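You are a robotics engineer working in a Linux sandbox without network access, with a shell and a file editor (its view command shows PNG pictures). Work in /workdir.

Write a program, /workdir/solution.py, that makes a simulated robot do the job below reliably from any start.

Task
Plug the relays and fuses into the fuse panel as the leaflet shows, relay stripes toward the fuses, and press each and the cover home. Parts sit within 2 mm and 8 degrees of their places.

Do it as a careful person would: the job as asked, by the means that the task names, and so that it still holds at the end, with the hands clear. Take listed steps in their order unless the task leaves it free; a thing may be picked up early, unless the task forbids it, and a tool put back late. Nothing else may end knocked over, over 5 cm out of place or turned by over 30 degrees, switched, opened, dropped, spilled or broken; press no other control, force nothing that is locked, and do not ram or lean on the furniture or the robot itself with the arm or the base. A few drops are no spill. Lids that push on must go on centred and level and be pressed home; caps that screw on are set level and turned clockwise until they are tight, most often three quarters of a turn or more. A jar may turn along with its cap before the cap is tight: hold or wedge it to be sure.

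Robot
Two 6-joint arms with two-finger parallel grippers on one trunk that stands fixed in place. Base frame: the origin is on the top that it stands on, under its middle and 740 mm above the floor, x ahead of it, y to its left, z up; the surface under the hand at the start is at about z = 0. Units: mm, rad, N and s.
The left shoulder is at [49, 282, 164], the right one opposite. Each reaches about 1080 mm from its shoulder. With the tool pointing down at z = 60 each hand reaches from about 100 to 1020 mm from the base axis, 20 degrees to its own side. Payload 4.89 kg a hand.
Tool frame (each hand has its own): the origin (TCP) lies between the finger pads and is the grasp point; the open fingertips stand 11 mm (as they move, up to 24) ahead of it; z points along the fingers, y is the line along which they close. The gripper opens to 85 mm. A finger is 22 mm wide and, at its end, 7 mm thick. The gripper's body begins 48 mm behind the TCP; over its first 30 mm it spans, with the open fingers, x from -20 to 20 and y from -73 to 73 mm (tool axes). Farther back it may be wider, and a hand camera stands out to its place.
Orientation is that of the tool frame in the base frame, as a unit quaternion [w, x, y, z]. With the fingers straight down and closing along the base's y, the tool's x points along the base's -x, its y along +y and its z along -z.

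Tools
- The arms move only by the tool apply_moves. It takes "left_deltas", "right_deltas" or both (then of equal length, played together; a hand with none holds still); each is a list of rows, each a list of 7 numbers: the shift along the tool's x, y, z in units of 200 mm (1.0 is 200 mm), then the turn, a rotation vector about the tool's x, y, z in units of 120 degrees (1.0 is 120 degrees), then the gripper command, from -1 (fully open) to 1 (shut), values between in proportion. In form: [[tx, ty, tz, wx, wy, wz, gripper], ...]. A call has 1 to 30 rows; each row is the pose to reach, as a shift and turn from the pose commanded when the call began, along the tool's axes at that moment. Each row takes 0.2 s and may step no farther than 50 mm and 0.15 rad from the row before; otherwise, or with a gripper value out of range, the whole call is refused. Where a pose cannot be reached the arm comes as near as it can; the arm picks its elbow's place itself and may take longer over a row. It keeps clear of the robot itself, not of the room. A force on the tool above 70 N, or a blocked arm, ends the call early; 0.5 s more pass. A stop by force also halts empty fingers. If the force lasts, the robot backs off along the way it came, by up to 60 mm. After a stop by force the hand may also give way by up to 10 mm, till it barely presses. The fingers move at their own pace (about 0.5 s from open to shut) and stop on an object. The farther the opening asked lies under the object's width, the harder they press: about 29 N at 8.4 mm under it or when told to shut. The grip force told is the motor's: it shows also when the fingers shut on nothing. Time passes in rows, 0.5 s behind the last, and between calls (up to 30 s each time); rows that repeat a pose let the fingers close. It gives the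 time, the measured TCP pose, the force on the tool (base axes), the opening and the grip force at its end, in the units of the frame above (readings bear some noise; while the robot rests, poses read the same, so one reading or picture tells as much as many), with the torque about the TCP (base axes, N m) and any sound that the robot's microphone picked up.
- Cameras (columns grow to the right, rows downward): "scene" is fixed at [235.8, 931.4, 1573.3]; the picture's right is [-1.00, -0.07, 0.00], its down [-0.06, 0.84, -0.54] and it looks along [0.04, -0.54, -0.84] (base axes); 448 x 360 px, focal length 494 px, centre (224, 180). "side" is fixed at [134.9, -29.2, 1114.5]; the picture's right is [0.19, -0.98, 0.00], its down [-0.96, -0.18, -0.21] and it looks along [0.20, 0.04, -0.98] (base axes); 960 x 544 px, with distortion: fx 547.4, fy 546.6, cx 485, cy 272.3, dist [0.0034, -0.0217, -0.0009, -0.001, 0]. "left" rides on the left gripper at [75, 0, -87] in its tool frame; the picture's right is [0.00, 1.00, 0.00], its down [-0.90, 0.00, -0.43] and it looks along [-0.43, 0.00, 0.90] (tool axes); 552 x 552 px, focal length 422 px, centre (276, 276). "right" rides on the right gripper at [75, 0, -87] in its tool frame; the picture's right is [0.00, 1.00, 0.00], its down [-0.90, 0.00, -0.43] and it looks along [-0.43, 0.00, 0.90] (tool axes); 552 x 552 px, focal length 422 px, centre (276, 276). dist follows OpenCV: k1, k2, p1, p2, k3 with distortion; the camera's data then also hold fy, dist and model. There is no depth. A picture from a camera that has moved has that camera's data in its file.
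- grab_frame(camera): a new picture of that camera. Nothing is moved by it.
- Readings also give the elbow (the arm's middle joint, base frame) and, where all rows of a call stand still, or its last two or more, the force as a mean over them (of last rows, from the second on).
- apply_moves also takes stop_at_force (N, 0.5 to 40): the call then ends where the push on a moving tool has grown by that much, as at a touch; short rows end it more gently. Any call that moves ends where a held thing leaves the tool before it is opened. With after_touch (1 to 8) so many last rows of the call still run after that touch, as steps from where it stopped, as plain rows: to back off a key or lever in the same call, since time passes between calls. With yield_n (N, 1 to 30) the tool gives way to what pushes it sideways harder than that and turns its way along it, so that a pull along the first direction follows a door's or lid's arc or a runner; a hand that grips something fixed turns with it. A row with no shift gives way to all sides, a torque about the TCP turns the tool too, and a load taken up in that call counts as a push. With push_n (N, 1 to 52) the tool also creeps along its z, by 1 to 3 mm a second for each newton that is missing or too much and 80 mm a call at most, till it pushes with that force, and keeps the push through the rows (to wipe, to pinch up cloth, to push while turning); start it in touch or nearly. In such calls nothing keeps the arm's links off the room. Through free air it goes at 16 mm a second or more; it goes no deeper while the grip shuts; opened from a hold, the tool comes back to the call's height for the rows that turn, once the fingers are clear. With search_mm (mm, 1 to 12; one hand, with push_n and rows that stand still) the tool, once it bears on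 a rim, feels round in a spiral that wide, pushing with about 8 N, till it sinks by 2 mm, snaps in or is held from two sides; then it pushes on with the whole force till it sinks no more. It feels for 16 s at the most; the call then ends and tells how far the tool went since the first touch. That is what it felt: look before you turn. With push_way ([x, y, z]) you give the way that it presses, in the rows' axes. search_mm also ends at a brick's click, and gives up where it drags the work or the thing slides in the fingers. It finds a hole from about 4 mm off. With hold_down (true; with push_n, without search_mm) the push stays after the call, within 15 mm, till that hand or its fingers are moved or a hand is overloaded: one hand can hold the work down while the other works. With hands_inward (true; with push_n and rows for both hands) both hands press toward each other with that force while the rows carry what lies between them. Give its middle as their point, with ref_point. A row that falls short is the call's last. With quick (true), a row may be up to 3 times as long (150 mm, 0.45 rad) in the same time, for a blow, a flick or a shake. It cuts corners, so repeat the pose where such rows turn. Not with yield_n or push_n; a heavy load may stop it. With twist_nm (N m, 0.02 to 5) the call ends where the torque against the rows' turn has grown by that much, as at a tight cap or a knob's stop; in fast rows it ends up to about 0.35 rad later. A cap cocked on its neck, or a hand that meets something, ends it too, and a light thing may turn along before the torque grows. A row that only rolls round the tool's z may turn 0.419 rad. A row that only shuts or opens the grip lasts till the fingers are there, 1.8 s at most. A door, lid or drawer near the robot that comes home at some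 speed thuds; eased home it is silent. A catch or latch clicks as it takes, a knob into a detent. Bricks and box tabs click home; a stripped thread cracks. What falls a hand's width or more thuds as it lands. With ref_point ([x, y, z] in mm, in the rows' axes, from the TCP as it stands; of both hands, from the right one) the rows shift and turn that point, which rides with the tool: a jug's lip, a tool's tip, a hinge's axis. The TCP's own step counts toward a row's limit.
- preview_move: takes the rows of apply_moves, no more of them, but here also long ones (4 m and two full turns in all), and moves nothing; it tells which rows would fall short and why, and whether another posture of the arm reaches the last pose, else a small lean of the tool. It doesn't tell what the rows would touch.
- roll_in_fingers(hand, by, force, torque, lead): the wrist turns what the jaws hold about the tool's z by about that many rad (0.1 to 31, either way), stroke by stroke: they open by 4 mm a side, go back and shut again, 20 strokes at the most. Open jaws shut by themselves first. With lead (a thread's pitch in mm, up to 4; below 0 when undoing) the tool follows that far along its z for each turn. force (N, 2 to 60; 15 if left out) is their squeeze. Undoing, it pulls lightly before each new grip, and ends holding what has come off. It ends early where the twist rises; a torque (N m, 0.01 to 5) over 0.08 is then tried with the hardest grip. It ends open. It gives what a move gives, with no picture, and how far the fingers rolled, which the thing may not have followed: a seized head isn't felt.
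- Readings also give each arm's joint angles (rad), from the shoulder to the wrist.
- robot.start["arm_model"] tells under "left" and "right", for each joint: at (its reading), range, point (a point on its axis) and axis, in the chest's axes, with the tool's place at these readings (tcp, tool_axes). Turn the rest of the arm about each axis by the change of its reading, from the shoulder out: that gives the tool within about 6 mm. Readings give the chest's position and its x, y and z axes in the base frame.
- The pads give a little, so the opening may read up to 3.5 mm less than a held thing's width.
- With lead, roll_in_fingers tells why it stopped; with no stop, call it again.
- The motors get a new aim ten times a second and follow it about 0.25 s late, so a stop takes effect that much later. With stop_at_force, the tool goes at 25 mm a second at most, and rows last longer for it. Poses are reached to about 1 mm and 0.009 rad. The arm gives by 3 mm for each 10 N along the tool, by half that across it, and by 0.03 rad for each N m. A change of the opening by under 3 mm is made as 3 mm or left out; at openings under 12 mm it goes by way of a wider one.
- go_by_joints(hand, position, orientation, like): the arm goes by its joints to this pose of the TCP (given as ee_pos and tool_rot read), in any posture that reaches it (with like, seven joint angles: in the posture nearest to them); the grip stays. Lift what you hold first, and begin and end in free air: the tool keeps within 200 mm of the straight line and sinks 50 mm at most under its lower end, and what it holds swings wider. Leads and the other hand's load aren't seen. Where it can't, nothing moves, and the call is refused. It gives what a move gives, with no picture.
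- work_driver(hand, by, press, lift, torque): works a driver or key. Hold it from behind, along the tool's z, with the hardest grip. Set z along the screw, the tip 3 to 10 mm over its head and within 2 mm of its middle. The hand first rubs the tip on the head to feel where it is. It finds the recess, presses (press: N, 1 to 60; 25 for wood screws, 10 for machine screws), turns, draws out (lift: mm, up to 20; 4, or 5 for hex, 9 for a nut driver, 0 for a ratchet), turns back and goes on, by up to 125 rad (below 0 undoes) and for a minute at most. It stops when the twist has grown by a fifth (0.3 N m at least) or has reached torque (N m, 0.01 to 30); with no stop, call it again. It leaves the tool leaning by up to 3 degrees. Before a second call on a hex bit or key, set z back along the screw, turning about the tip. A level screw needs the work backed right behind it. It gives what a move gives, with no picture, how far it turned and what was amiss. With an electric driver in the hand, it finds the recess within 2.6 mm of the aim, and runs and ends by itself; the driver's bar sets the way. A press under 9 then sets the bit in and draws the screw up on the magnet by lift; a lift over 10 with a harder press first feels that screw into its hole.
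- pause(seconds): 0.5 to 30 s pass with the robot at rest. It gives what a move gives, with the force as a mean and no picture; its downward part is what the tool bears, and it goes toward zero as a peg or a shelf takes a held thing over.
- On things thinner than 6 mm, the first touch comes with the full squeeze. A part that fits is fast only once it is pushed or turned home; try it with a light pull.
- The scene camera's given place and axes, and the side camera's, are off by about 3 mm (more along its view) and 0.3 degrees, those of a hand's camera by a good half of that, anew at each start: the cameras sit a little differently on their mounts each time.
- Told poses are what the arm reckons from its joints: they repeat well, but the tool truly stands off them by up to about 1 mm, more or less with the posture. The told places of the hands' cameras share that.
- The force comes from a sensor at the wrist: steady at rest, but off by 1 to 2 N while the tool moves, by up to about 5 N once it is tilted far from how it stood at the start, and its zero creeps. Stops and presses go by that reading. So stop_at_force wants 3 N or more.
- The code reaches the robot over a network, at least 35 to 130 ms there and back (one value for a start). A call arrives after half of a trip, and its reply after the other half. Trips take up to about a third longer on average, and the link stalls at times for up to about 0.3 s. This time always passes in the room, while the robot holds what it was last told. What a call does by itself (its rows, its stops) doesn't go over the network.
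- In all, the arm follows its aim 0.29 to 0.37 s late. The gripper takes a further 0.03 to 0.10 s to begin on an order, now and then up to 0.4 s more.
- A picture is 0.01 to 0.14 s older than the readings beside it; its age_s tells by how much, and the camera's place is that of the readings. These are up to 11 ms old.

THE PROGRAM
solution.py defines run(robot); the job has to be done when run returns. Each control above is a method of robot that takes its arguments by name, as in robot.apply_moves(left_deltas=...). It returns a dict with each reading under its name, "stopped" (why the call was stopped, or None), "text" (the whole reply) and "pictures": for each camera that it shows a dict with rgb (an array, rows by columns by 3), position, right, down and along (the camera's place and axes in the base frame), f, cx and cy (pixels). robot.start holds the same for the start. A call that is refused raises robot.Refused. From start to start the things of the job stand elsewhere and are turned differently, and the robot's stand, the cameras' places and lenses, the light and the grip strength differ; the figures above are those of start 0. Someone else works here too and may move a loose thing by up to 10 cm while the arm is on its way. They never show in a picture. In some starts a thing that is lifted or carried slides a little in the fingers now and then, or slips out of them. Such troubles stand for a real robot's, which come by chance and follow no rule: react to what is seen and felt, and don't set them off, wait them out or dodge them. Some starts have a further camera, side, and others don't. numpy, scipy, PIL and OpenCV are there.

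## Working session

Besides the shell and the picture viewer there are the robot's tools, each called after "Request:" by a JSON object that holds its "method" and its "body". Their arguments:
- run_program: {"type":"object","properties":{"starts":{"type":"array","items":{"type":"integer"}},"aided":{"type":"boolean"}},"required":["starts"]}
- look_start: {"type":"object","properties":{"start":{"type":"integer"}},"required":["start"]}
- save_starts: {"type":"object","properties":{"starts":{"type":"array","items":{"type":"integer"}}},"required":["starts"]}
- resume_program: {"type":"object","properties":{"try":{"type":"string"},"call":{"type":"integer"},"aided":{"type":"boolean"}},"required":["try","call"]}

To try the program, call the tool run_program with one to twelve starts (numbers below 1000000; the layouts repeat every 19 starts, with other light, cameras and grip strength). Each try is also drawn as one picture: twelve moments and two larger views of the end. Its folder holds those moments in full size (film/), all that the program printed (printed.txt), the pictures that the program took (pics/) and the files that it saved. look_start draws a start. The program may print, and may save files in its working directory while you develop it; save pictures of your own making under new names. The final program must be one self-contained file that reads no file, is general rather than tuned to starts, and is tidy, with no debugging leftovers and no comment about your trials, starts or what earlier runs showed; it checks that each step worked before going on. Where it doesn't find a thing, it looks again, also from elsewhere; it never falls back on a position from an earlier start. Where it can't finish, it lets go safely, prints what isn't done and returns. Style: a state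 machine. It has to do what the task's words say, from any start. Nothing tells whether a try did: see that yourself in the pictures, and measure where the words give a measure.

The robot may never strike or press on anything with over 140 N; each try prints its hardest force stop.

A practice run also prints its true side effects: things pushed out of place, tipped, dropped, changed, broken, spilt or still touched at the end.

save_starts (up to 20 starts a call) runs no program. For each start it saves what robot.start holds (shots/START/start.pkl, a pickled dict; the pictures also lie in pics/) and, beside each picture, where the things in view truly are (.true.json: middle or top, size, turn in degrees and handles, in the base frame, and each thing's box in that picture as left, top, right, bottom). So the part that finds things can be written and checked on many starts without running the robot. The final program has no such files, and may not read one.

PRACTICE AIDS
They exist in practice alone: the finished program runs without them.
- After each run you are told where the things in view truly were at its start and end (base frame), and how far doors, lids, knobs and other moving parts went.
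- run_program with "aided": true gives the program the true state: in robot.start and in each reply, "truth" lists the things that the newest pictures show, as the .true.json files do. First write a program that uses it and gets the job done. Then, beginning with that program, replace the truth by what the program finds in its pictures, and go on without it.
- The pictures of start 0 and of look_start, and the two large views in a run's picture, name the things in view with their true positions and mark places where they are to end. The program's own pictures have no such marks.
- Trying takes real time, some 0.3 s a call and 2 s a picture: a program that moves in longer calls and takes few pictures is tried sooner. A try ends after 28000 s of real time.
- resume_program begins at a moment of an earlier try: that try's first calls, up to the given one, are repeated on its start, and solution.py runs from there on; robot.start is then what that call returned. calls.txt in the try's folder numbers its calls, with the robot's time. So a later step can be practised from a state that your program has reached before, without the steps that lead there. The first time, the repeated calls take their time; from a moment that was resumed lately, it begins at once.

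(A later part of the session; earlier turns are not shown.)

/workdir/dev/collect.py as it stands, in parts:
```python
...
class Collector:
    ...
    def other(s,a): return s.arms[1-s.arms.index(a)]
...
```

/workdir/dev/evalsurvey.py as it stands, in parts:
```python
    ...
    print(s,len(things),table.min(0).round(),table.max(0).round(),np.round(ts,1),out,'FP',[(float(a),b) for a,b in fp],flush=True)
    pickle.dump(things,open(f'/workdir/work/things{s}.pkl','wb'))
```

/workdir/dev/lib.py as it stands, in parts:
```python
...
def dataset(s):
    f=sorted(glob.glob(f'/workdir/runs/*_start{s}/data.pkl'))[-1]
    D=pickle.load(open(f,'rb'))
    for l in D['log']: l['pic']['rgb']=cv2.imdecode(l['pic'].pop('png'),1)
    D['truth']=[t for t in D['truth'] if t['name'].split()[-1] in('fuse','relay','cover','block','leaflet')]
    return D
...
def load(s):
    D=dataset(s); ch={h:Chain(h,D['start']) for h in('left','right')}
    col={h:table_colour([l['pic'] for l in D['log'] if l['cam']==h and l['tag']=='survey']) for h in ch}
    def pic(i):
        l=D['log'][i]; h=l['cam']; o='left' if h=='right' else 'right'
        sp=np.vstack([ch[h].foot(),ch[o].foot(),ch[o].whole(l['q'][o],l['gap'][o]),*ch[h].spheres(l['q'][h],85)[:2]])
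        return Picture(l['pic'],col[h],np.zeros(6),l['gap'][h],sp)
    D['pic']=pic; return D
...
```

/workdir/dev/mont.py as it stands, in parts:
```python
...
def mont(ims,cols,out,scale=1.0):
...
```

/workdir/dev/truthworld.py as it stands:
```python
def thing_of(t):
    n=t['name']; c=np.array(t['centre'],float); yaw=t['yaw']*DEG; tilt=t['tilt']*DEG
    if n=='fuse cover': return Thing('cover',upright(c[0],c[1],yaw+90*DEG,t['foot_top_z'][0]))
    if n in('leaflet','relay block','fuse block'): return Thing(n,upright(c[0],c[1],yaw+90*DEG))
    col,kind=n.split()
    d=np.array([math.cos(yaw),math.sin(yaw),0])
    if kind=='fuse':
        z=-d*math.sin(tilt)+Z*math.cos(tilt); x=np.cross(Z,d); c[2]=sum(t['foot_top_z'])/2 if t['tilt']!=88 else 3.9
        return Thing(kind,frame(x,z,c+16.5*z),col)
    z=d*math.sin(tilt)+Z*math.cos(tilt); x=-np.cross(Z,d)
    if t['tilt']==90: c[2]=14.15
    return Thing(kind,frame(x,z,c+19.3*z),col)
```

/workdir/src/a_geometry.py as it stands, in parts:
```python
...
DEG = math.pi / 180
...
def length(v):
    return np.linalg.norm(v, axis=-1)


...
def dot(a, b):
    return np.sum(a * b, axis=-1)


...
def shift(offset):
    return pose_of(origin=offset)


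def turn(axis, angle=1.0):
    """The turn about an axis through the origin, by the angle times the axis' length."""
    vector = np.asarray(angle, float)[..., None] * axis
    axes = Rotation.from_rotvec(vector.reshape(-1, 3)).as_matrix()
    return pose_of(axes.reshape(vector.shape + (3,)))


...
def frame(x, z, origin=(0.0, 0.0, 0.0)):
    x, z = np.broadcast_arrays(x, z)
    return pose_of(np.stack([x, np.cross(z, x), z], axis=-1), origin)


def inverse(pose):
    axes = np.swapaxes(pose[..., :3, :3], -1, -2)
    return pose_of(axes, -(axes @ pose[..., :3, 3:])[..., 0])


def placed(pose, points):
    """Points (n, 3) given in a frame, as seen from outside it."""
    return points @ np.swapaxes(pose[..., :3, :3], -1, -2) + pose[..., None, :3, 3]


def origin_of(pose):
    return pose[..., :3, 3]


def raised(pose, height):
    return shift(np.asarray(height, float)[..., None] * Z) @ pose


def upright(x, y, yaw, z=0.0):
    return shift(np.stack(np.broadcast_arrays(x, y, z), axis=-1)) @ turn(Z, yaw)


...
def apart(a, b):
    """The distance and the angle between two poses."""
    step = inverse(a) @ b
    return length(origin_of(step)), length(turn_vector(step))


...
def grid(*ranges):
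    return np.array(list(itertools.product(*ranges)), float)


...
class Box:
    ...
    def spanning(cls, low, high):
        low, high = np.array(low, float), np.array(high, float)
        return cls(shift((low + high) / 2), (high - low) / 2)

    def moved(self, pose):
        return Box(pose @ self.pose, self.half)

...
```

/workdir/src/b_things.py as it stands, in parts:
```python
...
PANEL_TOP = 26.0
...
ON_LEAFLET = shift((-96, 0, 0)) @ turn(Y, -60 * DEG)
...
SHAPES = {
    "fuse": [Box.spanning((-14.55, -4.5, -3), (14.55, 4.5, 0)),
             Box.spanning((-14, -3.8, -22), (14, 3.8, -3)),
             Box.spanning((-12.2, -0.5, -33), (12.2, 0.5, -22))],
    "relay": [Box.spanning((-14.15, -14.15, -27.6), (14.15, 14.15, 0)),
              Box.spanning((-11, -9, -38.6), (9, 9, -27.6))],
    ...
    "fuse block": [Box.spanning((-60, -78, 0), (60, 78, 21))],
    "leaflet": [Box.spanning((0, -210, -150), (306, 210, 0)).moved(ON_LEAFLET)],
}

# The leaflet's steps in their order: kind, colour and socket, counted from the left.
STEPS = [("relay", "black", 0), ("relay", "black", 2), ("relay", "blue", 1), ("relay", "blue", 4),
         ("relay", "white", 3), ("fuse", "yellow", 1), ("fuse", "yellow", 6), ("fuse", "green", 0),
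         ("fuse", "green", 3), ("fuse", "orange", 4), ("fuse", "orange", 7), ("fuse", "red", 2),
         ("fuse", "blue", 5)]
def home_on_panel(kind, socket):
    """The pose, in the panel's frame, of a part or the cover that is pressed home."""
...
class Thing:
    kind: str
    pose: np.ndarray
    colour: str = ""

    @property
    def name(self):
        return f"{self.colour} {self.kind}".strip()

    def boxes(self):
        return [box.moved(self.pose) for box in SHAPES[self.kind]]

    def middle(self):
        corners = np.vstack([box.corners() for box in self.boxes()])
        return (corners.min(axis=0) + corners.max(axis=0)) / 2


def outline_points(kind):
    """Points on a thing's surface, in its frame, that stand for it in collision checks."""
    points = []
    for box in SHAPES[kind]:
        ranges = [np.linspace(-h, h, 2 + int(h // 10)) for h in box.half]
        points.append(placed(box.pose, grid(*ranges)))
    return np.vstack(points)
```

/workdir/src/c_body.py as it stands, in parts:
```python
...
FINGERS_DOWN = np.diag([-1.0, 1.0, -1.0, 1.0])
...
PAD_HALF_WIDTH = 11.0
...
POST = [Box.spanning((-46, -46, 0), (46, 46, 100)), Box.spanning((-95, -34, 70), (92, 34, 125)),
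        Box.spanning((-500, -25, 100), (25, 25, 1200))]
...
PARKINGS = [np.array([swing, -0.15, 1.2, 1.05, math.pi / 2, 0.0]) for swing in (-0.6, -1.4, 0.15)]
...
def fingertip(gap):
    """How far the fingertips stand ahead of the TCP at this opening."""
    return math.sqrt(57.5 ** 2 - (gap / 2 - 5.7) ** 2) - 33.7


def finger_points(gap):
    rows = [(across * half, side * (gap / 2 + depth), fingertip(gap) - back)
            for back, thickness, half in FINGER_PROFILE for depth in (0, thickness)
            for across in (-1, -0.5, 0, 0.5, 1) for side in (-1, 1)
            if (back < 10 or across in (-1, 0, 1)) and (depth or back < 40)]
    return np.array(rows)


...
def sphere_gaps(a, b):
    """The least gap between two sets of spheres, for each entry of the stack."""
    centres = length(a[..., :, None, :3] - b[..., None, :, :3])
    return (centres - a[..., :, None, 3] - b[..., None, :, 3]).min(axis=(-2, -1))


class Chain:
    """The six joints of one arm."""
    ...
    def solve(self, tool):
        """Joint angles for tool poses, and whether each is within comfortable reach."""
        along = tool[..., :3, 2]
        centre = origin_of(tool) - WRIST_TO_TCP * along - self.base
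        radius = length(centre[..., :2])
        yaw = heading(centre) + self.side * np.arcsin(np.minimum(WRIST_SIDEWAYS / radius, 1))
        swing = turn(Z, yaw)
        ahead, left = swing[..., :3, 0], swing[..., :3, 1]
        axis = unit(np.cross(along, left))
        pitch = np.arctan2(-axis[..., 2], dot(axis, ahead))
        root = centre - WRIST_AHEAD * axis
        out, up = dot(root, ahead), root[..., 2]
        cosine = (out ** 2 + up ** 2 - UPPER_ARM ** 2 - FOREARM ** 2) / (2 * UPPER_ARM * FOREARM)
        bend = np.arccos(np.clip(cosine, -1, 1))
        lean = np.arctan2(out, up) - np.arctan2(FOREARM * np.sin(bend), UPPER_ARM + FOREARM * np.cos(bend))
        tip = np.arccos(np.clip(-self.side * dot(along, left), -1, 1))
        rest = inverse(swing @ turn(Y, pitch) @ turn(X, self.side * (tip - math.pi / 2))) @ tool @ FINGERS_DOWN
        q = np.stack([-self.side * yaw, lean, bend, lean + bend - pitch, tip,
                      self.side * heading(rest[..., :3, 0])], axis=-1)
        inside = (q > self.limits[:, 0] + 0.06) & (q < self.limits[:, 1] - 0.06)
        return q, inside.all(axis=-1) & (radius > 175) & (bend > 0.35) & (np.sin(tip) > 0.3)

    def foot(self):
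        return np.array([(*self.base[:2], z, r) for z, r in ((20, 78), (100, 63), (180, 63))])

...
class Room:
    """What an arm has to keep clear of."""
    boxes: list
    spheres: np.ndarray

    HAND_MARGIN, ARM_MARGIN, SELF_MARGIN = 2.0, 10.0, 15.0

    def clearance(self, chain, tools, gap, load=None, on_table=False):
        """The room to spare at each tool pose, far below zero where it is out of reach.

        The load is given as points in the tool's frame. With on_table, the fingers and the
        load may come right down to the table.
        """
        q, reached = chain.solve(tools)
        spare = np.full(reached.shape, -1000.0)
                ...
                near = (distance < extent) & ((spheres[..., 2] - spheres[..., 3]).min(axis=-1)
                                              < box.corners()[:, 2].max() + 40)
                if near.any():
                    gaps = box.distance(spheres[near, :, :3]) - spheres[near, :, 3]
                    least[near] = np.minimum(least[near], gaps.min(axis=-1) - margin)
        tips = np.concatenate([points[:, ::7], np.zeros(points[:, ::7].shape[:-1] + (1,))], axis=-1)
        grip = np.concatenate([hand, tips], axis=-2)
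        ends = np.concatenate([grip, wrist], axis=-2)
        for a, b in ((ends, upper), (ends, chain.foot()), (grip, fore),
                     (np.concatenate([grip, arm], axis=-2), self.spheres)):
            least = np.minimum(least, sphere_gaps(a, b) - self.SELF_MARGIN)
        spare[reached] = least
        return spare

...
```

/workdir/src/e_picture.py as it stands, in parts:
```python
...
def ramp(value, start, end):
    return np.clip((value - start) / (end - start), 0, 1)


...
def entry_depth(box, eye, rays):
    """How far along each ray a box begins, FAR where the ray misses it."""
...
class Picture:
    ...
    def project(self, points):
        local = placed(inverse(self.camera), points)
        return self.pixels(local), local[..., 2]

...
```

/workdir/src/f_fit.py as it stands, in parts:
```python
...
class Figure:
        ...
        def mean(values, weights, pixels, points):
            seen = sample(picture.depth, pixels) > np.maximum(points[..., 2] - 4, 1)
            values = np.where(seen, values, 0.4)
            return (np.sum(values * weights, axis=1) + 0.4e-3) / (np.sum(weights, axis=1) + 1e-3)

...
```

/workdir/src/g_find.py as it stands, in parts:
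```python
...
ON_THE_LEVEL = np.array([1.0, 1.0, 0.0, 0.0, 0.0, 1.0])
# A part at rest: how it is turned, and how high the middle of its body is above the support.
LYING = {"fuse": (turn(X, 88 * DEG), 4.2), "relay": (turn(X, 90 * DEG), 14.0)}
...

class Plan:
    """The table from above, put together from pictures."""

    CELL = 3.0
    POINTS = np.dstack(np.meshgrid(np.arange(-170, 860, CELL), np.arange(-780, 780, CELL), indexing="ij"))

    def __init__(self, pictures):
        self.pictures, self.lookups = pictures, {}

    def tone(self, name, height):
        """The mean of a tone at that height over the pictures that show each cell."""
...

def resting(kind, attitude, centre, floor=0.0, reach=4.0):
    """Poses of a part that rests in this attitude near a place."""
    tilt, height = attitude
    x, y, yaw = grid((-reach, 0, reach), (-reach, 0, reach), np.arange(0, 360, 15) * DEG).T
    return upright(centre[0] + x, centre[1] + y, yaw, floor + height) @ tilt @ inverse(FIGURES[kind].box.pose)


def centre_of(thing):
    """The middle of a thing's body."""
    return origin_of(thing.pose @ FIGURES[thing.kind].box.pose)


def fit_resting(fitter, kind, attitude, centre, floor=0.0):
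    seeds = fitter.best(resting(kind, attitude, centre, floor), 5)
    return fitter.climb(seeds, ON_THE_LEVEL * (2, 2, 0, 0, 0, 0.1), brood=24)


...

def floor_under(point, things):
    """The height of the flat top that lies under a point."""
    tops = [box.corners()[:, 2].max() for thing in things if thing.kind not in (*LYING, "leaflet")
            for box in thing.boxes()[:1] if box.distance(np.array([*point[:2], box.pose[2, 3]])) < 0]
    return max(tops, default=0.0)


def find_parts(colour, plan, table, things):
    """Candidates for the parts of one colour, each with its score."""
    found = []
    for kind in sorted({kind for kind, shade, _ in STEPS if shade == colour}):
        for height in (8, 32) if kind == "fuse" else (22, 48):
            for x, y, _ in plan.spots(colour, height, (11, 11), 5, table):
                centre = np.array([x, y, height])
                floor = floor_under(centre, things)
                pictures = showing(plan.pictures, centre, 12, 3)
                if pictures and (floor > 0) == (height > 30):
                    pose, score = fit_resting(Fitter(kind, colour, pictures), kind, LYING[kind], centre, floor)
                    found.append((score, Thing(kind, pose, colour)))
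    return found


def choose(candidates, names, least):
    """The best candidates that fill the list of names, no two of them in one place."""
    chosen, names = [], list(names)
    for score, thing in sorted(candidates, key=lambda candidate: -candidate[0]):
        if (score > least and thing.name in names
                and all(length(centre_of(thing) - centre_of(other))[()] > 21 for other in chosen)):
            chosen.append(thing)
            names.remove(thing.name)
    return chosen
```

View /workdir/start0/pics/000_side.png

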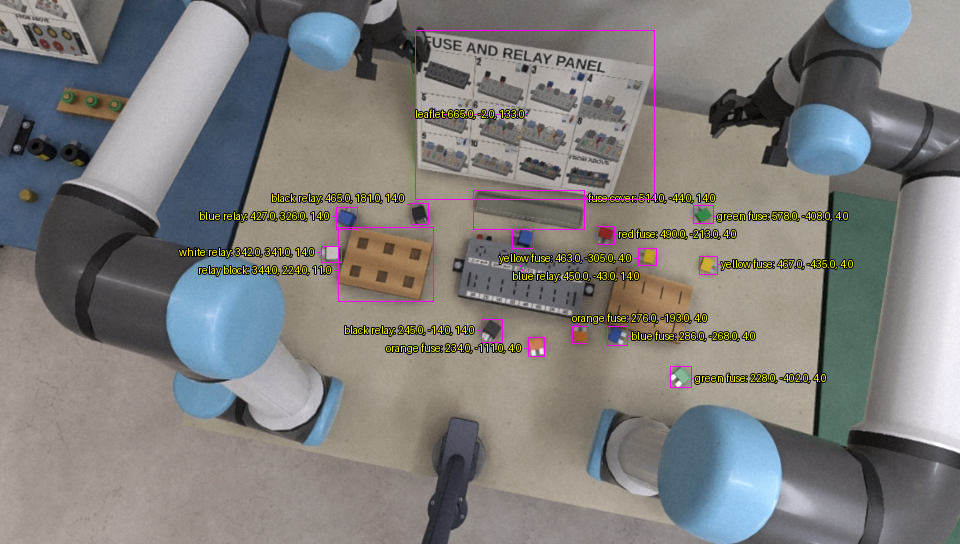

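```bash
cd /workdir; ls work | head -50; ls runs; cat dev/truth.py dev/mont.py; cat dev/e6.py; OMP_NUM_THREADS=1 python3 -c "
exec(open('/workdir/dev/lib.py').read())
D=dataset(0)
for t in D['truth'][:20]: print(t)
print([l['tag'] for l in D['log']])
"
```

```text
all_left.png
all_right.png
all_scene.png
colours.pkl
m.png
m1.png
m2.png
side_0.png
side_18.png
side_9.png
t1.py
t2.py
things0.pkl
things1.pkl
things10.pkl
things12.pkl
things13.pkl
things18.pkl
things2.pkl
things3.pkl
things4.pkl
things8.pkl
things9.pkl
002_start13
003_start0
005_start0
006_start0
007_start0
008_start0
009_start0
010_start5
011_start0
011_start1
011_start10
011_start12
011_start13
011_start18
011_start2
011_start3
011_start4
011_start6
011_start8
011_start9
012_start7
import json,glob
def truth(s):
    T={}
    for f in sorted(glob.glob(f'/workdir/shots/{s}/pics/*.true.json')):
        for t in json.load(open(f))['things']:
            T[(t['name'],tuple(t['centre']))]=t
    return [T[k] for k in sorted(T)]
import sys,pickle,cv2,numpy as np
def mont(ims,cols,out,scale=1.0):
    ims=[cv2.resize(i,None,fx=scale,fy=scale,interpolation=cv2.INTER_CUBIC if scale>1 else cv2.INTER_AREA) if scale!=1 else i for i in ims]
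    h=max(i.shape[0] for i in ims); w=max(i.shape[1] for i in ims)
    rows=(len(ims)+cols-1)//cols
    M=np.zeros((rows*h,cols*w,3),np.uint8)
    for k,i in enumerate(ims):
        if i.ndim==2: i=np.dstack([i]*3)
        M[k//cols*h:k//cols*h+i.shape[0],k%cols*w:k%cols*w+i.shape[1]]=i
    cv2.imwrite(out,M[...,::-1])
if __name__=='__main__':
    L=pickle.load(open(sys.argv[1],'rb'))
    idx=eval(sys.argv[2]); cols=int(sys.argv[3]); sc=float(sys.argv[4])
    rot=len(sys.argv)>5
    ims=[]
    for i in idx:
        im=L[i]['pic']['rgb']
        im=np.ascontiguousarray(im[::-1,::-1] if rot else im).copy()
        cv2.putText(im,f"{i} {L[i]['tag']}",(3,14),0,0.5,(255,255,0),1)
        ims.append(im)
    mont(ims,cols,'/workdir/work/m.png',sc)
def settle(b,h,G,P,F):
    for k in range(3):
        b.move(h,*tool_for(G,P,F))
        e=part_pose(b,h,G)[0]-P
        if np.abs(e[:2]).max()<0.5: break
def run(robot):
    b=Bot(robot)
    jmove(b,'left',[400,450,330],DOWN)
    h='right'
    # finger profile against the panel's front edge x=306
    for d in (10,15,19,23):
        jmove(b,h,[306-22-d,-75,70],Rz(r(90))@DOWN,grip=gcmd(44))
        line(b,h,[0,0,-46],16,stop_at_force=3); print('PROFILE d',306-b.pose(h)[0][0]-22,'s',26-(b.pose(h)[0][2]-21.2))
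        line(b,h,[0,0,50],2)
    for name,c,by,slot,lean,down,off in [('yellow',(463,-305),83,1,1,4,(0,0)),('yellow',(467,-435),-102,3,1,4,(0,2.5)),('green',(578,-408),40,2,1,4,(0.8,0))]:
        ty=r(by+180); t=np.array([math.cos(ty),math.sin(ty),0])
        top=np.array([c[0],c[1],4.5])+16.5*t
        jmove(b,h,[400,-300,200],DOWN)
        pg,Rg,F=pick_tilted(b,h,top,ty,r(55),down)
        F=F@Ry(r(2))
        tip=top-33*t-[0,0,1.2]
        tip=tip-Rg[:,1]*((tip-pg)@Rg[:,1])
        G=(Rg.T@(tip-pg),Rg.T@F)
        line(b,h,[0,0,60],3); tru(b,h,name,'lifted')
        w=np.array([0,lean,0.]); Ft=Rz(r(-0.25))@np.c_[w,np.cross(UP,w),UP]
        S=np.array([339.8,-59.5+(3.5-slot)*27,26])
        jmove(b,h,[400,-200,150],Rz(r(90))@DOWN)
        jmove(b,h,*tool_for(G,S+[0,0,50],Ft))
        if off[1]:
            settle(b,h,G,S+[0,off[1],3],Ft)
            line(b,h,[0,0,-14],9,stop_at_force=9); print('tip',part_pose(b,h,G)[0]-S); tru(b,h,name,'miss')
            line(b,h,[0,0,0],2,push_n=11,push_way=[0,0,-1]); print('tip',part_pose(b,h,G)[0]-S); tru(b,h,name,'miss')
        settle(b,h,G,S+[off[0],0,3],Ft); tru(b,h,name,'hover'); print('tip',part_pose(b,h,G)[0]-S)
        for f in (9,9,9):
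            line(b,h,[0,0,-14],9,stop_at_force=f); print('tip',part_pose(b,h,G)[0]-S)
            tru(b,h,name,'pushed')
            if (part_pose(b,h,G)[0]-S)[2]<-7: break
        line(b,h,[0,0,0],1,grip=gcmd(40),hold=1)
        line(b,h,[0,0,50],3); tru(b,h,name,'left')
        jmove(b,h,[S[0],S[1],48+23+25],Rz(r(90))@DOWN,grip=1)
        line(b,h,[0,0,-32],14,stop_at_force=28)
        line(b,h,[0,0,60],3,grip=-1); tru(b,h,name,'pressed')
    b.save()
{'name': 'black relay', 'centre': [465.0, 181.0, 14.0], 'size': [28.0, 28.0, 38.0], 'yaw': -152.0, 'tilt': 90, 'foot_top_z': [0.0, 29.0]}
{'name': 'blue relay', 'centre': [427.0, 326.0, 14.0], 'size': [28.0, 28.0, 38.0], 'yaw': 172.0, 'tilt': 90, 'foot_top_z': [0.0, 29.0]}
{'name': 'black relay', 'centre': [245.0, -14.0, 14.0], 'size': [28.0, 28.0, 38.0], 'yaw': -23.0, 'tilt': 90, 'foot_top_z': [0.0, 29.0]}
{'name': 'white relay', 'centre': [342.0, 341.0, 14.0], 'size': [28.0, 28.0, 38.0], 'yaw': -77.0, 'tilt': 90, 'foot_top_z': [0.0, 29.0]}
{'name': 'blue relay', 'centre': [450.0, -43.0, 14.0], 'size': [28.0, 28.0, 38.0], 'yaw': -96.0, 'tilt': 90, 'foot_top_z': [0.0, 29.0]}
{'name': 'green fuse', 'centre': [578.0, -408.0, 4.0], 'size': [9.0, 29.0, 33.0], 'yaw': 40.0, 'tilt': 88, 'foot_top_z': [-1.0, 9.0]}
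{'name': 'yellow fuse', 'centre': [463.0, -305.0, 4.0], 'size': [9.0, 29.0, 33.0], 'yaw': 83.0, 'tilt': 88, 'foot_top_z': [-1.0, 9.0]}
{'name': 'red fuse', 'centre': [490.0, -213.0, 4.0], 'size': [9.0, 29.0, 33.0], 'yaw': 171.0, 'tilt': 88, 'foot_top_z': [-1.0, 9.0]}
{'name': 'green fuse', 'centre': [228.0, -402.0, 4.0], 'size': [9.0, 29.0, 33.0], 'yaw': 140.0, 'tilt': 88, 'foot_top_z': [-1.0, 9.0]}
{'name': 'orange fuse', 'centre': [276.0, -193.0, 4.0], 'size': [9.0, 29.0, 33.0], 'yaw': 7.0, 'tilt': 88, 'foot_top_z': [-1.0, 9.0]}
{'name': 'blue fuse', 'centre': [286.0, -268.0, 4.0], 'size': [9.0, 29.0, 33.0], 'yaw': -105.0, 'tilt': 88, 'foot_top_z': [-1.0, 9.0]}
{'name': 'yellow fuse', 'centre': [467.0, -435.0, 4.0], 'size': [9.0, 29.0, 33.0], 'yaw': -102.0, 'tilt': 88, 'foot_top_z': [-1.0, 9.0]}
{'name': 'orange fuse', 'centre': [234.0, -111.0, 4.0], 'size': [9.0, 29.0, 33.0], 'yaw': -159.0, 'tilt': 88, 'foot_top_z': [-1.0, 9.0]}
{'name': 'fuse cover', 'centre': [514.0, -44.0, 14.0], 'size': [228.0, 42.0, 28.0], 'yaw': -90.0, 'tilt': 0, 'foot_top_z': [0.0, 28.0]}
{'name': 'leaflet', 'centre': [665.0, -2.0, 133.0], 'size': [420.0, 193.0, 265.0], 'yaw': -89.0, 'tilt': 0, 'foot_top_z': [0.0, 265.0]}
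{'name': 'relay block', 'centre': [344.0, 224.0, 11.0], 'size': [170.0, 120.0, 21.0], 'yaw': -91.0, 'tilt': 0, 'foot_top_z': [0.0, 21.0]}
{'name': 'fuse block', 'centre': [359.0, -319.0, 11.0], 'size': [156.0, 120.0, 21.0], 'yaw': -95.0, 'tilt': 0, 'foot_top_z': [0.0, 21.0]}
['survey', 'survey', 'survey', 'survey', 'survey', 'survey', 'survey', 'survey', 'survey', 'survey', 'survey', 'survey', 'survey', 'survey', 'panel', 'panel', 'panel', 'panel', 'near yellow fuse', 'oblique yellow fuse', 'near green fuse', 'oblique green fuse', 'near green fuse', 'oblique green fuse', 'near yellow fuse', 'oblique yellow fuse', 'near red fuse', 'oblique red fuse', 'near blue fuse', 'oblique blue fuse', 'near cover', 'oblique cover', 'near blue relay', 'oblique blue relay', 'near orange fuse', 'oblique orange fuse', 'near orange fuse', 'oblique orange fuse', 'near black relay', 'oblique black relay', 'panel', 'panel', 'panel', 'panel', 'near black relay', 'oblique black relay', 'near white relay', 'oblique white relay', 'near blue relay', 'oblique blue relay']
```

```bash
cd /workdir; cat > work/t1.py <<'E'
exec(open('/workdir/dev/lib.py').read())
ims=[]
for s in (0,3,8,13,18):
    D=load(s); T=[thing_of(t) for t in D['truth']]
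    for name in ('white relay','black relay'):
      for tag in('near ','oblique '):
        idx=[i for i,l in enumerate(D['log']) if l['tag']==tag+name]
        for i in idx[:1 if 'white' in name else 2]:
            p=D['pic'](i)
            uv=[p.project(centre_of(t)[None])[0][0] for t in T if t.name==name]; uv=min(uv,key=lambda u:length(u-276)).astype(int)
            ims.append(cv2.getRectSubPix(p.rgb,(170,170),tuple(map(float,uv))))
    while len(ims)%6: ims.append(ims[-1]*0)
mont(ims,6,'work/m.png',1.1)
E
OMP_NUM_THREADS=1 python3 work/t1.py
```

```text
(no output)
```

View /workdir/work/m.png

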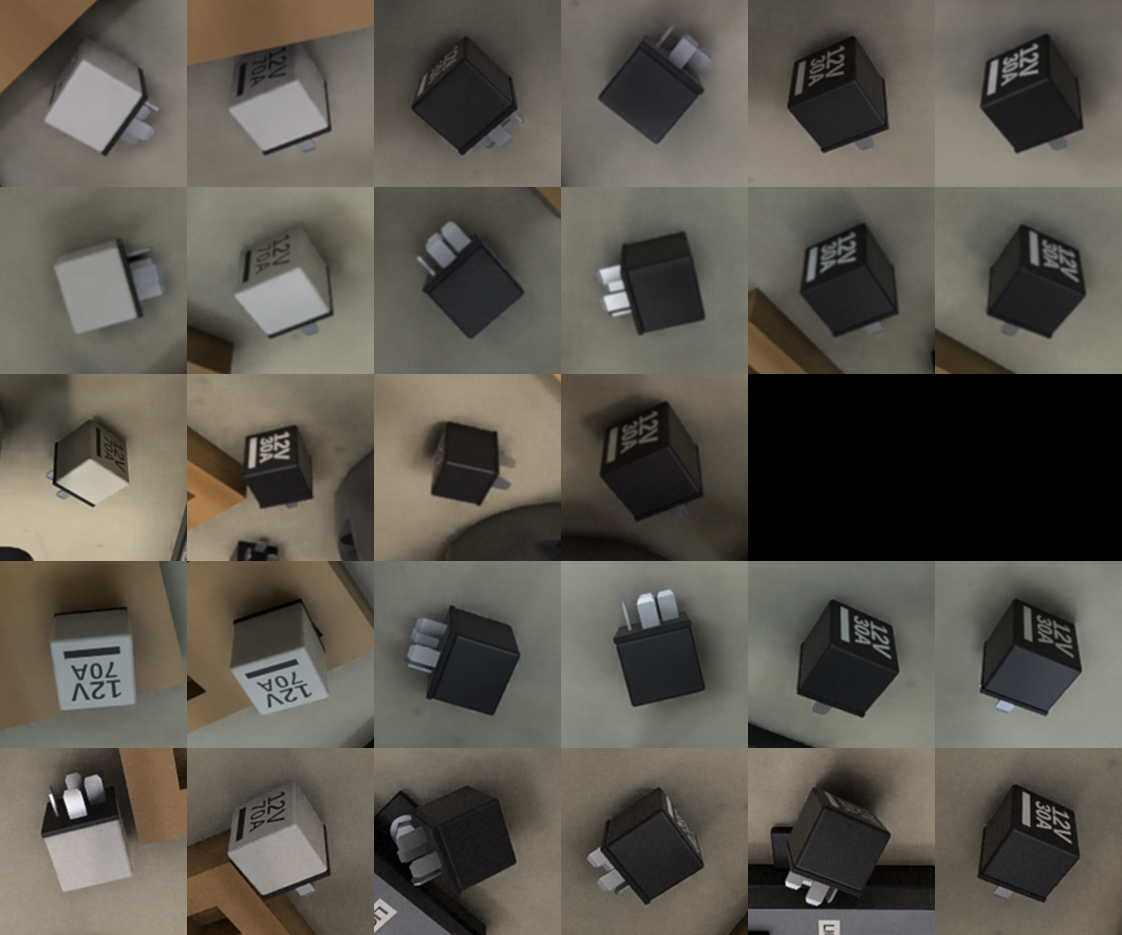

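```bash
cd /workdir; python3 - <<'E'
import re
p='src/b_things.py'; s=open(p).read()
s=s.replace('''    "fuse": [Box.spanning((-14.55, -4.5, -3), (14.55, 4.5, 0)),
             Box.spanning((-14, -3.8, -22), (14, 3.8, -3)),
             Box.spanning((-12.2, -0.5, -33), (12.2, 0.5, -22))],''','''    "fuse": [Box.spanning((-14.4, -4.2, -22), (14.4, 4.2, 0)),
             Box.spanning((-12.2, -1.5, -33), (12.2, 1.5, -22))],''')
s=s.replace('''    "leaflet": [Box.spanning((0, -210, -150), (306, 210, 0)).moved(ON_LEAFLET)],
}
''','''    "leaflet": [Box.spanning((0, -210, -150), (306, 210, 0)).moved(ON_LEAFLET),
                Box.spanning((-97, -212, 0), (97, 212, 3))],
}
# A part at rest: how it is turned, and how high the middle of its body is above the support.
LYING = {"fuse": (turn(X, 88 * DEG), 4.2), "relay": (turn(X, 90 * DEG), 14.0), "cover": (np.eye(4), 14.0)}
STANDING = {"fuse": [(turn(Y, 90 * DEG), 14.2), (turn(X, 180 * DEG), 11.0)],
            "relay": [(turn(X, 180 * DEG), 13.5), (np.eye(4), 25.1)],
            "cover": [(turn(Y, 90 * DEG), 21.0), (turn(Y, 180 * DEG), 14.0)]}
''')
s=s.replace('''    def middle(self):
        corners = np.vstack([box.corners() for box in self.boxes()])
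        return (corners.min(axis=0) + corners.max(axis=0)) / 2
''','''    @property
    def centre(self):
        """The middle of its body."""
        return origin_of(self.pose @ SHAPES[self.kind][0].pose)


def at_rest(kind, attitude, x, y, yaw, floor=0.0):
    """Poses of a part that rests in an attitude with its middle over these places."""
    tilt, height = attitude
    return upright(x, y, yaw, floor + height) @ tilt @ inverse(SHAPES[kind][0].pose)


def floor_under(point, things):
    """The height of the flat top that lies under a point."""
    tops = [box.corners()[:, 2].max() for thing in things if thing.kind not in ("fuse", "relay", "leaflet")
            for box in thing.boxes()[:1] if box.distance(np.array([*point[:2], box.pose[2, 3]])) < 0]
    return max(tops, default=0.0)
''')
open(p,'w').write(s)

p='src/c_body.py'; s=open(p).read()
s=s.replace('(bend > 0.35) & (np.sin(tip) > 0.3)','(np.abs(bend - 1.55) < 1.2) & (np.sin(tip) > 0.3)')
s=s.replace('''    """What an arm has to keep clear of."""
    boxes: list
    spheres: np.ndarray

    HAND_MARGIN, ARM_MARGIN, SELF_MARGIN = 2.0, 10.0, 15.0
''','''    """What an arm has to keep clear of: boxes, and the other arm in one of some postures."""
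    boxes: list
    postures: list
    self_margin: float

    HAND_MARGIN, ARM_MARGIN = 2.0, 10.0
''')
s=s.replace('''        for a, b in ((ends, upper), (ends, chain.foot()), (grip, fore),
                     (np.concatenate([grip, arm], axis=-2), self.spheres)):
            least = np.minimum(least, sphere_gaps(a, b) - self.SELF_MARGIN)
        spare[reached] = least
''','''        clear = least > -5
        grip, ends, whole = grip[clear], ends[clear], np.concatenate([grip, arm], axis=-2)[clear]
        others = np.max([sphere_gaps(whole, posture) for posture in self.postures], axis=0)
        gaps = [sphere_gaps(ends, upper[clear]), sphere_gaps(ends, chain.foot()), sphere_gaps(grip, fore[clear]),
                others + 0.25 * self.self_margin]
        gaps += [(box.distance(whole[..., :3]) - whole[..., 3]).min(axis=-1) + 0.25 * self.self_margin for box in POST]
        least[clear] = np.minimum(least[clear], np.min(gaps, axis=0) - self.self_margin)
        spare[reached] = least
''')
s=s.replace('''    centres = length(a[..., :, None, :3] - b[..., None, :, :3])
    return (centres - a[..., :, None, 3] - b[..., None, :, 3]).min(axis=(-2, -1))''','''    first, second = a[..., :3], b[..., :3]
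    squares = (dot(first, first)[..., :, None] + dot(second, second)[..., None, :]
               - 2 * first @ np.swapaxes(second, -1, -2))
    return (np.sqrt(np.maximum(squares, 0)) - a[..., :, None, 3] - b[..., None, :, 3]).min(axis=(-2, -1))''')
open(p,'w').write(s)

p='src/g_find.py'; s=open(p).read()
s=s[:s.index('# A part at rest')]+s[s.index('\n\nclass Plan'):]
s=s.replace('class Plan','class TopView')
a=s.index('def resting'); b=s.index('def fit_resting')
s=s[:a]+s[b:]
s=s.replace("    seeds = fitter.best(resting(kind, attitude, centre, floor), 5)","    x, y, yaw = grid((-4, 0, 4), (-4, 0, 4), np.arange(0, 360, 15) * DEG).T\n    seeds = fitter.best(at_rest(kind, attitude, centre[0] + x, centre[1] + y, yaw, floor), 5)")
a=s.index('def floor_under'); b=s.index('def find_parts')
s=s[:a]+s[b:]
s=s.replace('length(centre_of(thing) - centre_of(other))[()]','length(thing.centre - other.centre)')
open(p,'w').write(s)
E
cat > src/h_plan.py <<'E'
# --------------------------------------------------------------------------------------
# Planning how to take, carry and drag things
# --------------------------------------------------------------------------------------

HOVER = 40.0
GRIP_WIDTH = {"fuse": 29.1, "relay": 28.0, "cover": 42.0}
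# Points (across, up) on a side face that the pads should cover. A fuse is held by its lip.
GRIP_ZONE = {"fuse": grid(np.linspace(-4, 4, 7), (-0.5, -1.5, -2.5, -6, -10)),
             "relay": grid(np.linspace(-12, 12, 7), (-2, -5, -9, -13, -17, -22)),
             "cover": grid((-36, -22, -9, -3, 3, 9, 22, 36), (5, 10, 15, 20, 25))}
CLOSING_TURNS = {"fuse": [0], "relay": [0, 90], "cover": [0]}
ROLLS = {"fuse": [0, 180], "relay": [0, 90, 180, 270], "cover": [0, 180]}
STEEPEST_LEAN = 61 * DEG


@dataclass
class Move:
    """Takes a thing with the tool at grasp, in the thing's frame, and brings it to the goal."""
    arm: Arm
    grasp: np.ndarray
    opening: float
    goal: np.ndarray
    merit: float = 0.0


def finger_height(tools, gap):
    return placed(tools, finger_points(gap))[..., 2].min(axis=-1)


def upright_enough(tools):
    return -tools[..., 2, 2] > math.cos(STEEPEST_LEAN)


def grasps_of(kind, rests):
    """Tool poses in a thing's frame, and the share of its grip zone that the pads cover at each.

    Each rest is a pose of the thing and the height that the fingers must stay above there.
    """
    zone, width = GRIP_ZONE[kind], GRIP_WIDTH[kind]
    zone, tip = np.c_[np.zeros(len(zone)), zone], fingertip(width)
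    reach = np.abs(zone[:, 1]).max() / 2 + 6
    quarter, lean, flip, across = grid(CLOSING_TURNS[kind], range(0, 360, 5), (0, 180), np.linspace(-reach, reach, 7)).T
    sides = turn(Z, quarter * DEG)
    grasps = (sides @ shift(zone.mean(axis=0)) @ turn(X, lean * DEG) @ frame(Y, -Z) @ turn(Z, flip * DEG)
              @ shift(across[:, None] * X + (12 - tip) * Z))
    usable = np.all([upright_enough(pose @ grasps) for pose, _ in rests], axis=0)
    grasps, sides = grasps[usable], sides[usable]
    back = np.zeros(len(grasps))
    for pose, floor in rests:
        tools = pose @ grasps
        back = np.maximum(back, (floor - finger_height(tools, width)) / -tools[:, 2, 2])
    back = back + np.array([[0], [4], [8]])
    grasps = grasps @ shift(-back[..., None] * Z)
    pads = placed(inverse(grasps) @ sides, zone)
    holds = (ramp(PAD_HALF_WIDTH - np.abs(pads[..., 0]), -1, 1) * ramp(tip - pads[..., 2], -1, 1)).mean(axis=-1)
    return grasps.reshape(-1, 4, 4), holds.ravel()


class Planner:
    """Finds ways to handle one thing among the others."""

    def __init__(self, thing, others, room_for, arms, table, failures):
        self.thing, self.others, self.arms, self.table, self.failures = thing, others, arms, table, failures
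        self.kind, self.width = thing.kind, GRIP_WIDTH[thing.kind]
        self.rooms = {arm: room_for(arm, others) for arm in arms}
        self.rest = (thing.pose, floor_under(thing.centre, others) + 1.5)

    def spare(self, arm, tools, opening):
        """The room that is left when the hand comes straight down to each of these poses."""
        room = self.rooms[arm]
        spare = room.clearance(arm.chain, tools, opening, on_table=True)
        for height in (HOVER, 12):
            free = spare > 0
            spare[free] = np.minimum(spare[free], room.clearance(arm.chain, raised(tools[free], height), opening))
        return spare

    def picks(self, arm, pose, grasps, holds):
        """The merit of each grasp, below zero where it can't be taken, and the opening for it."""
        tools = pose @ grasps
        merits, openings = np.full(len(tools), -1.0), np.zeros(len(tools))
        for play, bonus in ((16, 0.15), (9, 0.0)):
            opening = self.width + play
            spare = self.spare(arm, tools, opening)
            for height in (10, 20):
                fingers = placed(raised(tools, height), finger_points(opening))
                spare[SHAPES[self.kind][0].moved(pose).distance(fingers).min(axis=-1) < 2] = -1
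            merit = np.where(spare > 1, holds + bonus + np.minimum(spare, 7) / 20, -1)
            openings[merit > merits], merits = opening, np.maximum(merit, merits)
        for failed_arm, failed in self.failures:
            distance, angle = apart(failed, tools)
            merits[(distance < 25) & (angle < 0.2) & (failed_arm is arm)] = -1
        return merits, openings

    def plug_grasps(self, arm, rest, home):
        """The grasps of a resting thing with which an arm can also plug it in."""
        grasps, holds = grasps_of(self.kind, [rest, (home, PANEL_TOP + 2.5)])
        grasps, holds = grasps[holds > 0.4], holds[holds > 0.4]
        spare = self.spare(arm, home @ grasps, self.width + 9)
        return grasps[spare > 1], (holds + np.minimum(spare, 7) / 20)[spare > 1]

    def direct(self, homes):
        """The best move that takes the thing straight to one of its homes, or None."""
        moves = []
        for (rank, arm), home in itertools.product(enumerate(self.arms), homes):
            grasps, holds = self.plug_grasps(arm, self.rest, home)
            merits, openings = self.picks(arm, self.thing.pose, grasps, holds)
            if (merits > 0).any():
                best = merits.argmax()
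                moves.append(Move(arm, grasps[best], openings[best], home, merits[best] - 0.05 * rank))
        return max(moves, key=lambda move: move.merit, default=None)

    def free_places(self, panel):
        """Places on the table with room around them, the handiest first."""
        places = grid(np.arange(90, 640, 30), np.arange(-540, 541, 30), [8])
        room = np.min([box.distance(places) for other in self.others for box in other.boxes()], axis=0)
        inside = np.array([cv2.pointPolygonTest(self.table, place[:2], True) for place in places])
        cost = length(places - panel.centre) + 0.5 * length(places - self.thing.centre) - 2 * np.minimum(room, 80)
        return places[np.argsort(cost)][((room > 45) & (inside > 90))[np.argsort(cost)]]

    def stagings(self, attitude, homes, places):
        """Poses at these places from which the thing could be plugged in."""
        x, y, yaw = np.array([(*place[:2], yaw * DEG) for place in places for yaw in range(0, 360, 30)]).T
        poses = at_rest(self.kind, attitude, x, y, yaw)
        usable = np.zeros(len(poses), bool)
        for arm, home in itertools.product(self.arms, homes):
            grasps, holds = self.plug_grasps(arm, (poses[0], 1.5), home)
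            if len(grasps):
                usable |= self.spare(arm, poses @ grasps[holds.argmax()], self.width + 16) > 9
        return poses[usable]

    def handy_picks(self, arm, rests):
        """A few good moves of different attitude that only take the thing up."""
        grasps, holds = grasps_of(self.kind, rests)
        grasps, holds = grasps[holds > 0.25], holds[holds > 0.25]
        merits, openings = self.picks(arm, rests[0][0], grasps, holds - 0.5 * (1 + (rests[0][0] @ grasps)[:, 2, 2]))
        moves = []
        while len(moves) < 6 and (merits > 0).any():
            best = merits.argmax()
            moves.append(Move(arm, grasps[best], openings[best], None, merits[best]))
            merits[apart(grasps[best], grasps)[1] < 0.25] = -1
        return moves

    def fetch(self, homes, panel):
        """A move that lays the thing down where it can be taken for plugging in, or None."""
        tilt, height = LYING[self.kind]
        attitudes = [(tilt @ turn(Z, roll * DEG), height) for roll in ROLLS[self.kind]]
        attitudes.sort(key=lambda attitude: -attitude[0][2, :3] @ self.thing.pose[2, :3])
        places = self.free_places(panel)
        for attitude in attitudes:
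            rests = [self.rest, (at_rest(self.kind, attitude, 0, 0, 0), 1.5)]
            moves = [move for arm in self.arms for move in self.handy_picks(arm, rests)]
            moves.sort(key=lambda move: -move.merit)
            for first in range(0, len(places) if moves else 0, 40):
                goals = self.stagings(attitude, homes, places[first:first + 40])
                for move in moves:
                    free = self.spare(move.arm, goals @ move.grasp, self.width + 16) > 6
                    if free.any():
                        move.goal = goals[free][0]
                        return move
        return None

    def drag(self, panel):
        """A move that slides the thing into the open under the shut fingertips, or None."""
        thing = self.thing
        points = placed(thing.pose, outline_points(self.kind))
        boxes = [box for other in self.others for box in other.boxes()]
        bearing, distance = grid(np.arange(0, 360, 15) * DEG, (25, 45, 70)).T
        slides = distance[:, None] * turn(Z, bearing)[:, :3, 0]
        ways = points + np.linspace(0, 1, 8)[:, None, None, None] * slides[:, None]
        gaps = np.min([box.distance(ways).min(axis=-1) for box in boxes], axis=0)
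        inward = length(thing.centre - panel.centre) - length(thing.centre + slides - panel.centre)
        merits = np.minimum(gaps[-1], 25) + 0.15 * inward + 3 * np.minimum(gaps.min(axis=0) - np.minimum(gaps[0], 1), 0)
        top = thing.centre + (60 - entry_depth(thing.boxes()[0], thing.centre + 60 * Z, -Z)) * Z
        lean, bearing, spin = grid((0, 15, 30), range(0, 360, 45), range(0, 360, 45)).T * DEG
        tools = (shift(top) @ turn(Z, bearing) @ turn(Y, lean) @ turn(Z, spin - bearing) @ FINGERS_DOWN
                 @ shift(-fingertip(0) * Z))
        for slide in slides[np.argsort(-merits)[:20]]:
            for arm in self.arms:
                spare = np.min([self.spare(arm, shift(share * slide + 2 * Z) @ tools, 0) for share in (0, 0.5, 1)], axis=0)
                if spare.max() > 1:
                    best = np.where(spare > 1, np.minimum(spare, 6) - 20 * lean, -np.inf).argmax()
                    return Move(arm, inverse(thing.pose) @ tools[best], 0.0, shift(slide) @ thing.pose)
        return None
E
cat > dev/evalplan.py <<'E'
exec(open('/workdir/dev/lib.py').read())
class FakeArm:
    def __init__(s,n,start): s.name=n; s.chain=Chain(n,start)
for s in eval(sys.argv[1]):
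    D=dataset(s); old=pickle.load(open(f'work/things{s}.pkl','rb'))
    panel=[t for t in old if t.kind=='panel'][0]
    things=[thing_of(t) for t in D['truth']]+[panel]
    things=[t for t in things if abs(t.centre[1])<600]
    arms=[FakeArm(n,D['start']) for n in('left','right')]
    px,py=panel.pose[:2,3]; table=np.float32([(px-420,py-615),(px+440,py-615),(px+440,py+615),(px-420,py+615)])
    lf=[t for t in things if t.kind=='leaflet'][0]; wall=Box.spanning((115,-2000,0),(600,2000,2000)).moved(lf.pose)
    out=[]; done=[]; t0=time.time()
    for kind,col,sock in STEPS+[('cover','',0)]:
        c=[t for t in things if t.kind==kind and t.colour==col and t not in done]
        if not c: out.append('-'); continue
        th=c[0]; home=panel.pose@home_on_panel(kind,sock); homes=[home]+([home@turn(Z,math.pi)] if kind=='fuse' else [])
        others=[t for t in things if t is not th]; res=None
        for margin in (55,30,12):
            def room_for(arm,others):
                o=arms[1-arms.index(arm)].chain
                return Room([wall]+[b for t in others for b in t.boxes()],[np.vstack([o.foot(),o.whole(q,85)]) for q in PARKINGS],margin)
            P=Planner(th,others,room_for,arms,table,[])
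            for how,f in(('D',lambda:P.direct(homes)),('F',lambda:P.fetch(homes,panel)),('drag',lambda:P.drag(panel) if margin<50 else None)):
                m=f()
                if m: res=f"{how}{m.arm.name[0]}{'' if margin==55 else margin}:{np.arccos(-(th.pose@m.grasp)[2,2])/DEG:.0f}{'t' if m.opening<P.width+10 else ''}"; break
            if res: break
        out.append(res or f'NONE({th.name}{th.centre.round()})'); th.pose=home; done.append(th)
    print(s,f'{time.time()-t0:.0f}s',*out,flush=True)
E
OMP_NUM_THREADS=1 python3 dev/evalplan.py "(0,1,2,3,4,8)" & OMP_NUM_THREADS=1 python3 dev/evalplan.py "(9,10,12,13,18)"; wait
```

```text
9 6s Fl:0 Dl:60 Dr:55 Dl:45t Dl:50 Fl:2 Dr:33 Dl:28 Dr:53 Dr:53 Dr:28 Fl:2 Dr:43 Fr30:25
0 8s Dr:30 Dl:40 Fl:0 dragl30:0t Dr:30 Dr:48t Dl:53 Dr:53 Dr:58 Fl:2 Dr:38 Fl:2 dragl30:15t Dl:0
1 6s dragl30:30t dragl30:30t dragl30:0t Dl:55 Dr:50 Dl:38 Fl:2 Dl:33 Dl:53 Dr:53 Fr:32 Dl:48 Dr:43 Dl:0
10 8s Dr:30 Fl:0t Fl:15 Fl:35 Fl:20 Dr:53 Dr:53 Dl:43 Dr:48 dragl30:0t Dr:43 Fl:7 Fl:3 Dl:0
2 8s Fl:0 Dl:50 Dl:45 Fl:0t Dr:40 Dr:43 Dl:38 Dr:53 Fl:2 Fl:18 dragl30:0t Dr:48 dragr30:30t Dl:0
3 8s Fr:0 Dr:30 Dr:30 Fl30:45 Fl:0 Dl:43 Fr:2 Dl:43 dragr30:30t Dr:38 Fl:2 Fr:2 Dr:48 Dl:0
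12 23s Fl:0 dragl30:0t Dl:35 dragr30:30t dragl30:15t dragl30:0t Dl30:48 Fl:2 Fr30:2 Fl:2 dragr30:30t Fl30:2 dragl30:15t dragl30:15t
13 7s Fr:10 Dl:60 Dl:60 Dr:30 Dl:10 Dr:48 Dr:28 Dl:38 Fl:3t Dl:33 Dr:28 Fl:2 Dl:38t Dl:nan
4 17s Dl:50t dragl30:0t Dr:30 Fl:30t dragl30:15t dragl30:0t Dr:53 Fl30:17t dragr30:30t Fl:12 Fr:3 Dr:43 Dr:48 Dl:nan
18 7s Dr:30 Dl:58 Fl:0 Dr:30 dragl30:0t Fr:27 Dr:28 Dl:43 Fr:12 Dr:53 Fl:2 Fr:7 Dr:43 Dl:nan
8 25s Dl30:60 dragr30:30t Dl:45 dragl30:0t NONE(white relay[ 95. -18.  14.]) Dr30:33 Fr30:2t Fr:2 dragl30:nant dragl30:15t dragl30:nant Fl:13 Fr:22 Dl30:0/workdir/dev/evalplan.py:25: RuntimeWarning: invalid value encountered in arccos
  if m: res=f"{how}{m.arm.name[0]}{'' if margin==55 else margin}:{np.arccos(-(th.pose@m.grasp)[2,2])/DEG:.0f}{'t' if m.opening<P.width+10 else ''}"; break
/workdir/dev/evalplan.py:25: RuntimeWarning: invalid value encountered in arccos
  if m: res=f"{how}{m.arm.name[0]}{'' if margin==55 else margin}:{np.arccos(-(th.pose@m.grasp)[2,2])/DEG:.0f}{'t' if m.opening<P.width+10 else ''}"; break
```

```bash
cd /workdir; cat >> dev/lib.py <<'E'
COLS=dict(black=(0,0,0),blue=(40,80,220),white=(150,150,170),yellow=(200,190,0),green=(0,170,0),orange=(255,130,0),red=(220,0,0))
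def layout(things,title='',k=0.62):
    im=np.full((int(760*k),int(1200*k),3),255,np.uint8)
    f=lambda P:np.int32(np.c_[(600-P[:,1])*k,(660-P[:,0])*k]*16)
    for t in things:
        for b in t.boxes():
            cv2.polylines(im,[cv2.convexHull(f(b.corners()))],True,COLS.get(t.colour,(120,90,60)),1,cv2.LINE_AA,4)
    for c,r in(((49,282),78),((49,-282),78),((0,0),46)): cv2.circle(im,f(np.array([c]))[0],int(r*k*16),(90,90,90),1,cv2.LINE_AA,4)
    cv2.putText(im,title,(4,16),0,0.6,(0,0,0)); return im
E
cat > work/t1.py <<'E'
exec(open('/workdir/dev/lib.py').read())
ims=[]
for s in (1,4,8,12):
    D=dataset(s); old=pickle.load(open(f'work/things{s}.pkl','rb'))
    ims.append(layout([thing_of(t) for t in D['truth']]+[t for t in old if t.kind=='panel'],str(s)))
mont(ims,2,'work/m.png')
E
OMP_NUM_THREADS=1 python3 work/t1.py
```

```text
(no output)
```

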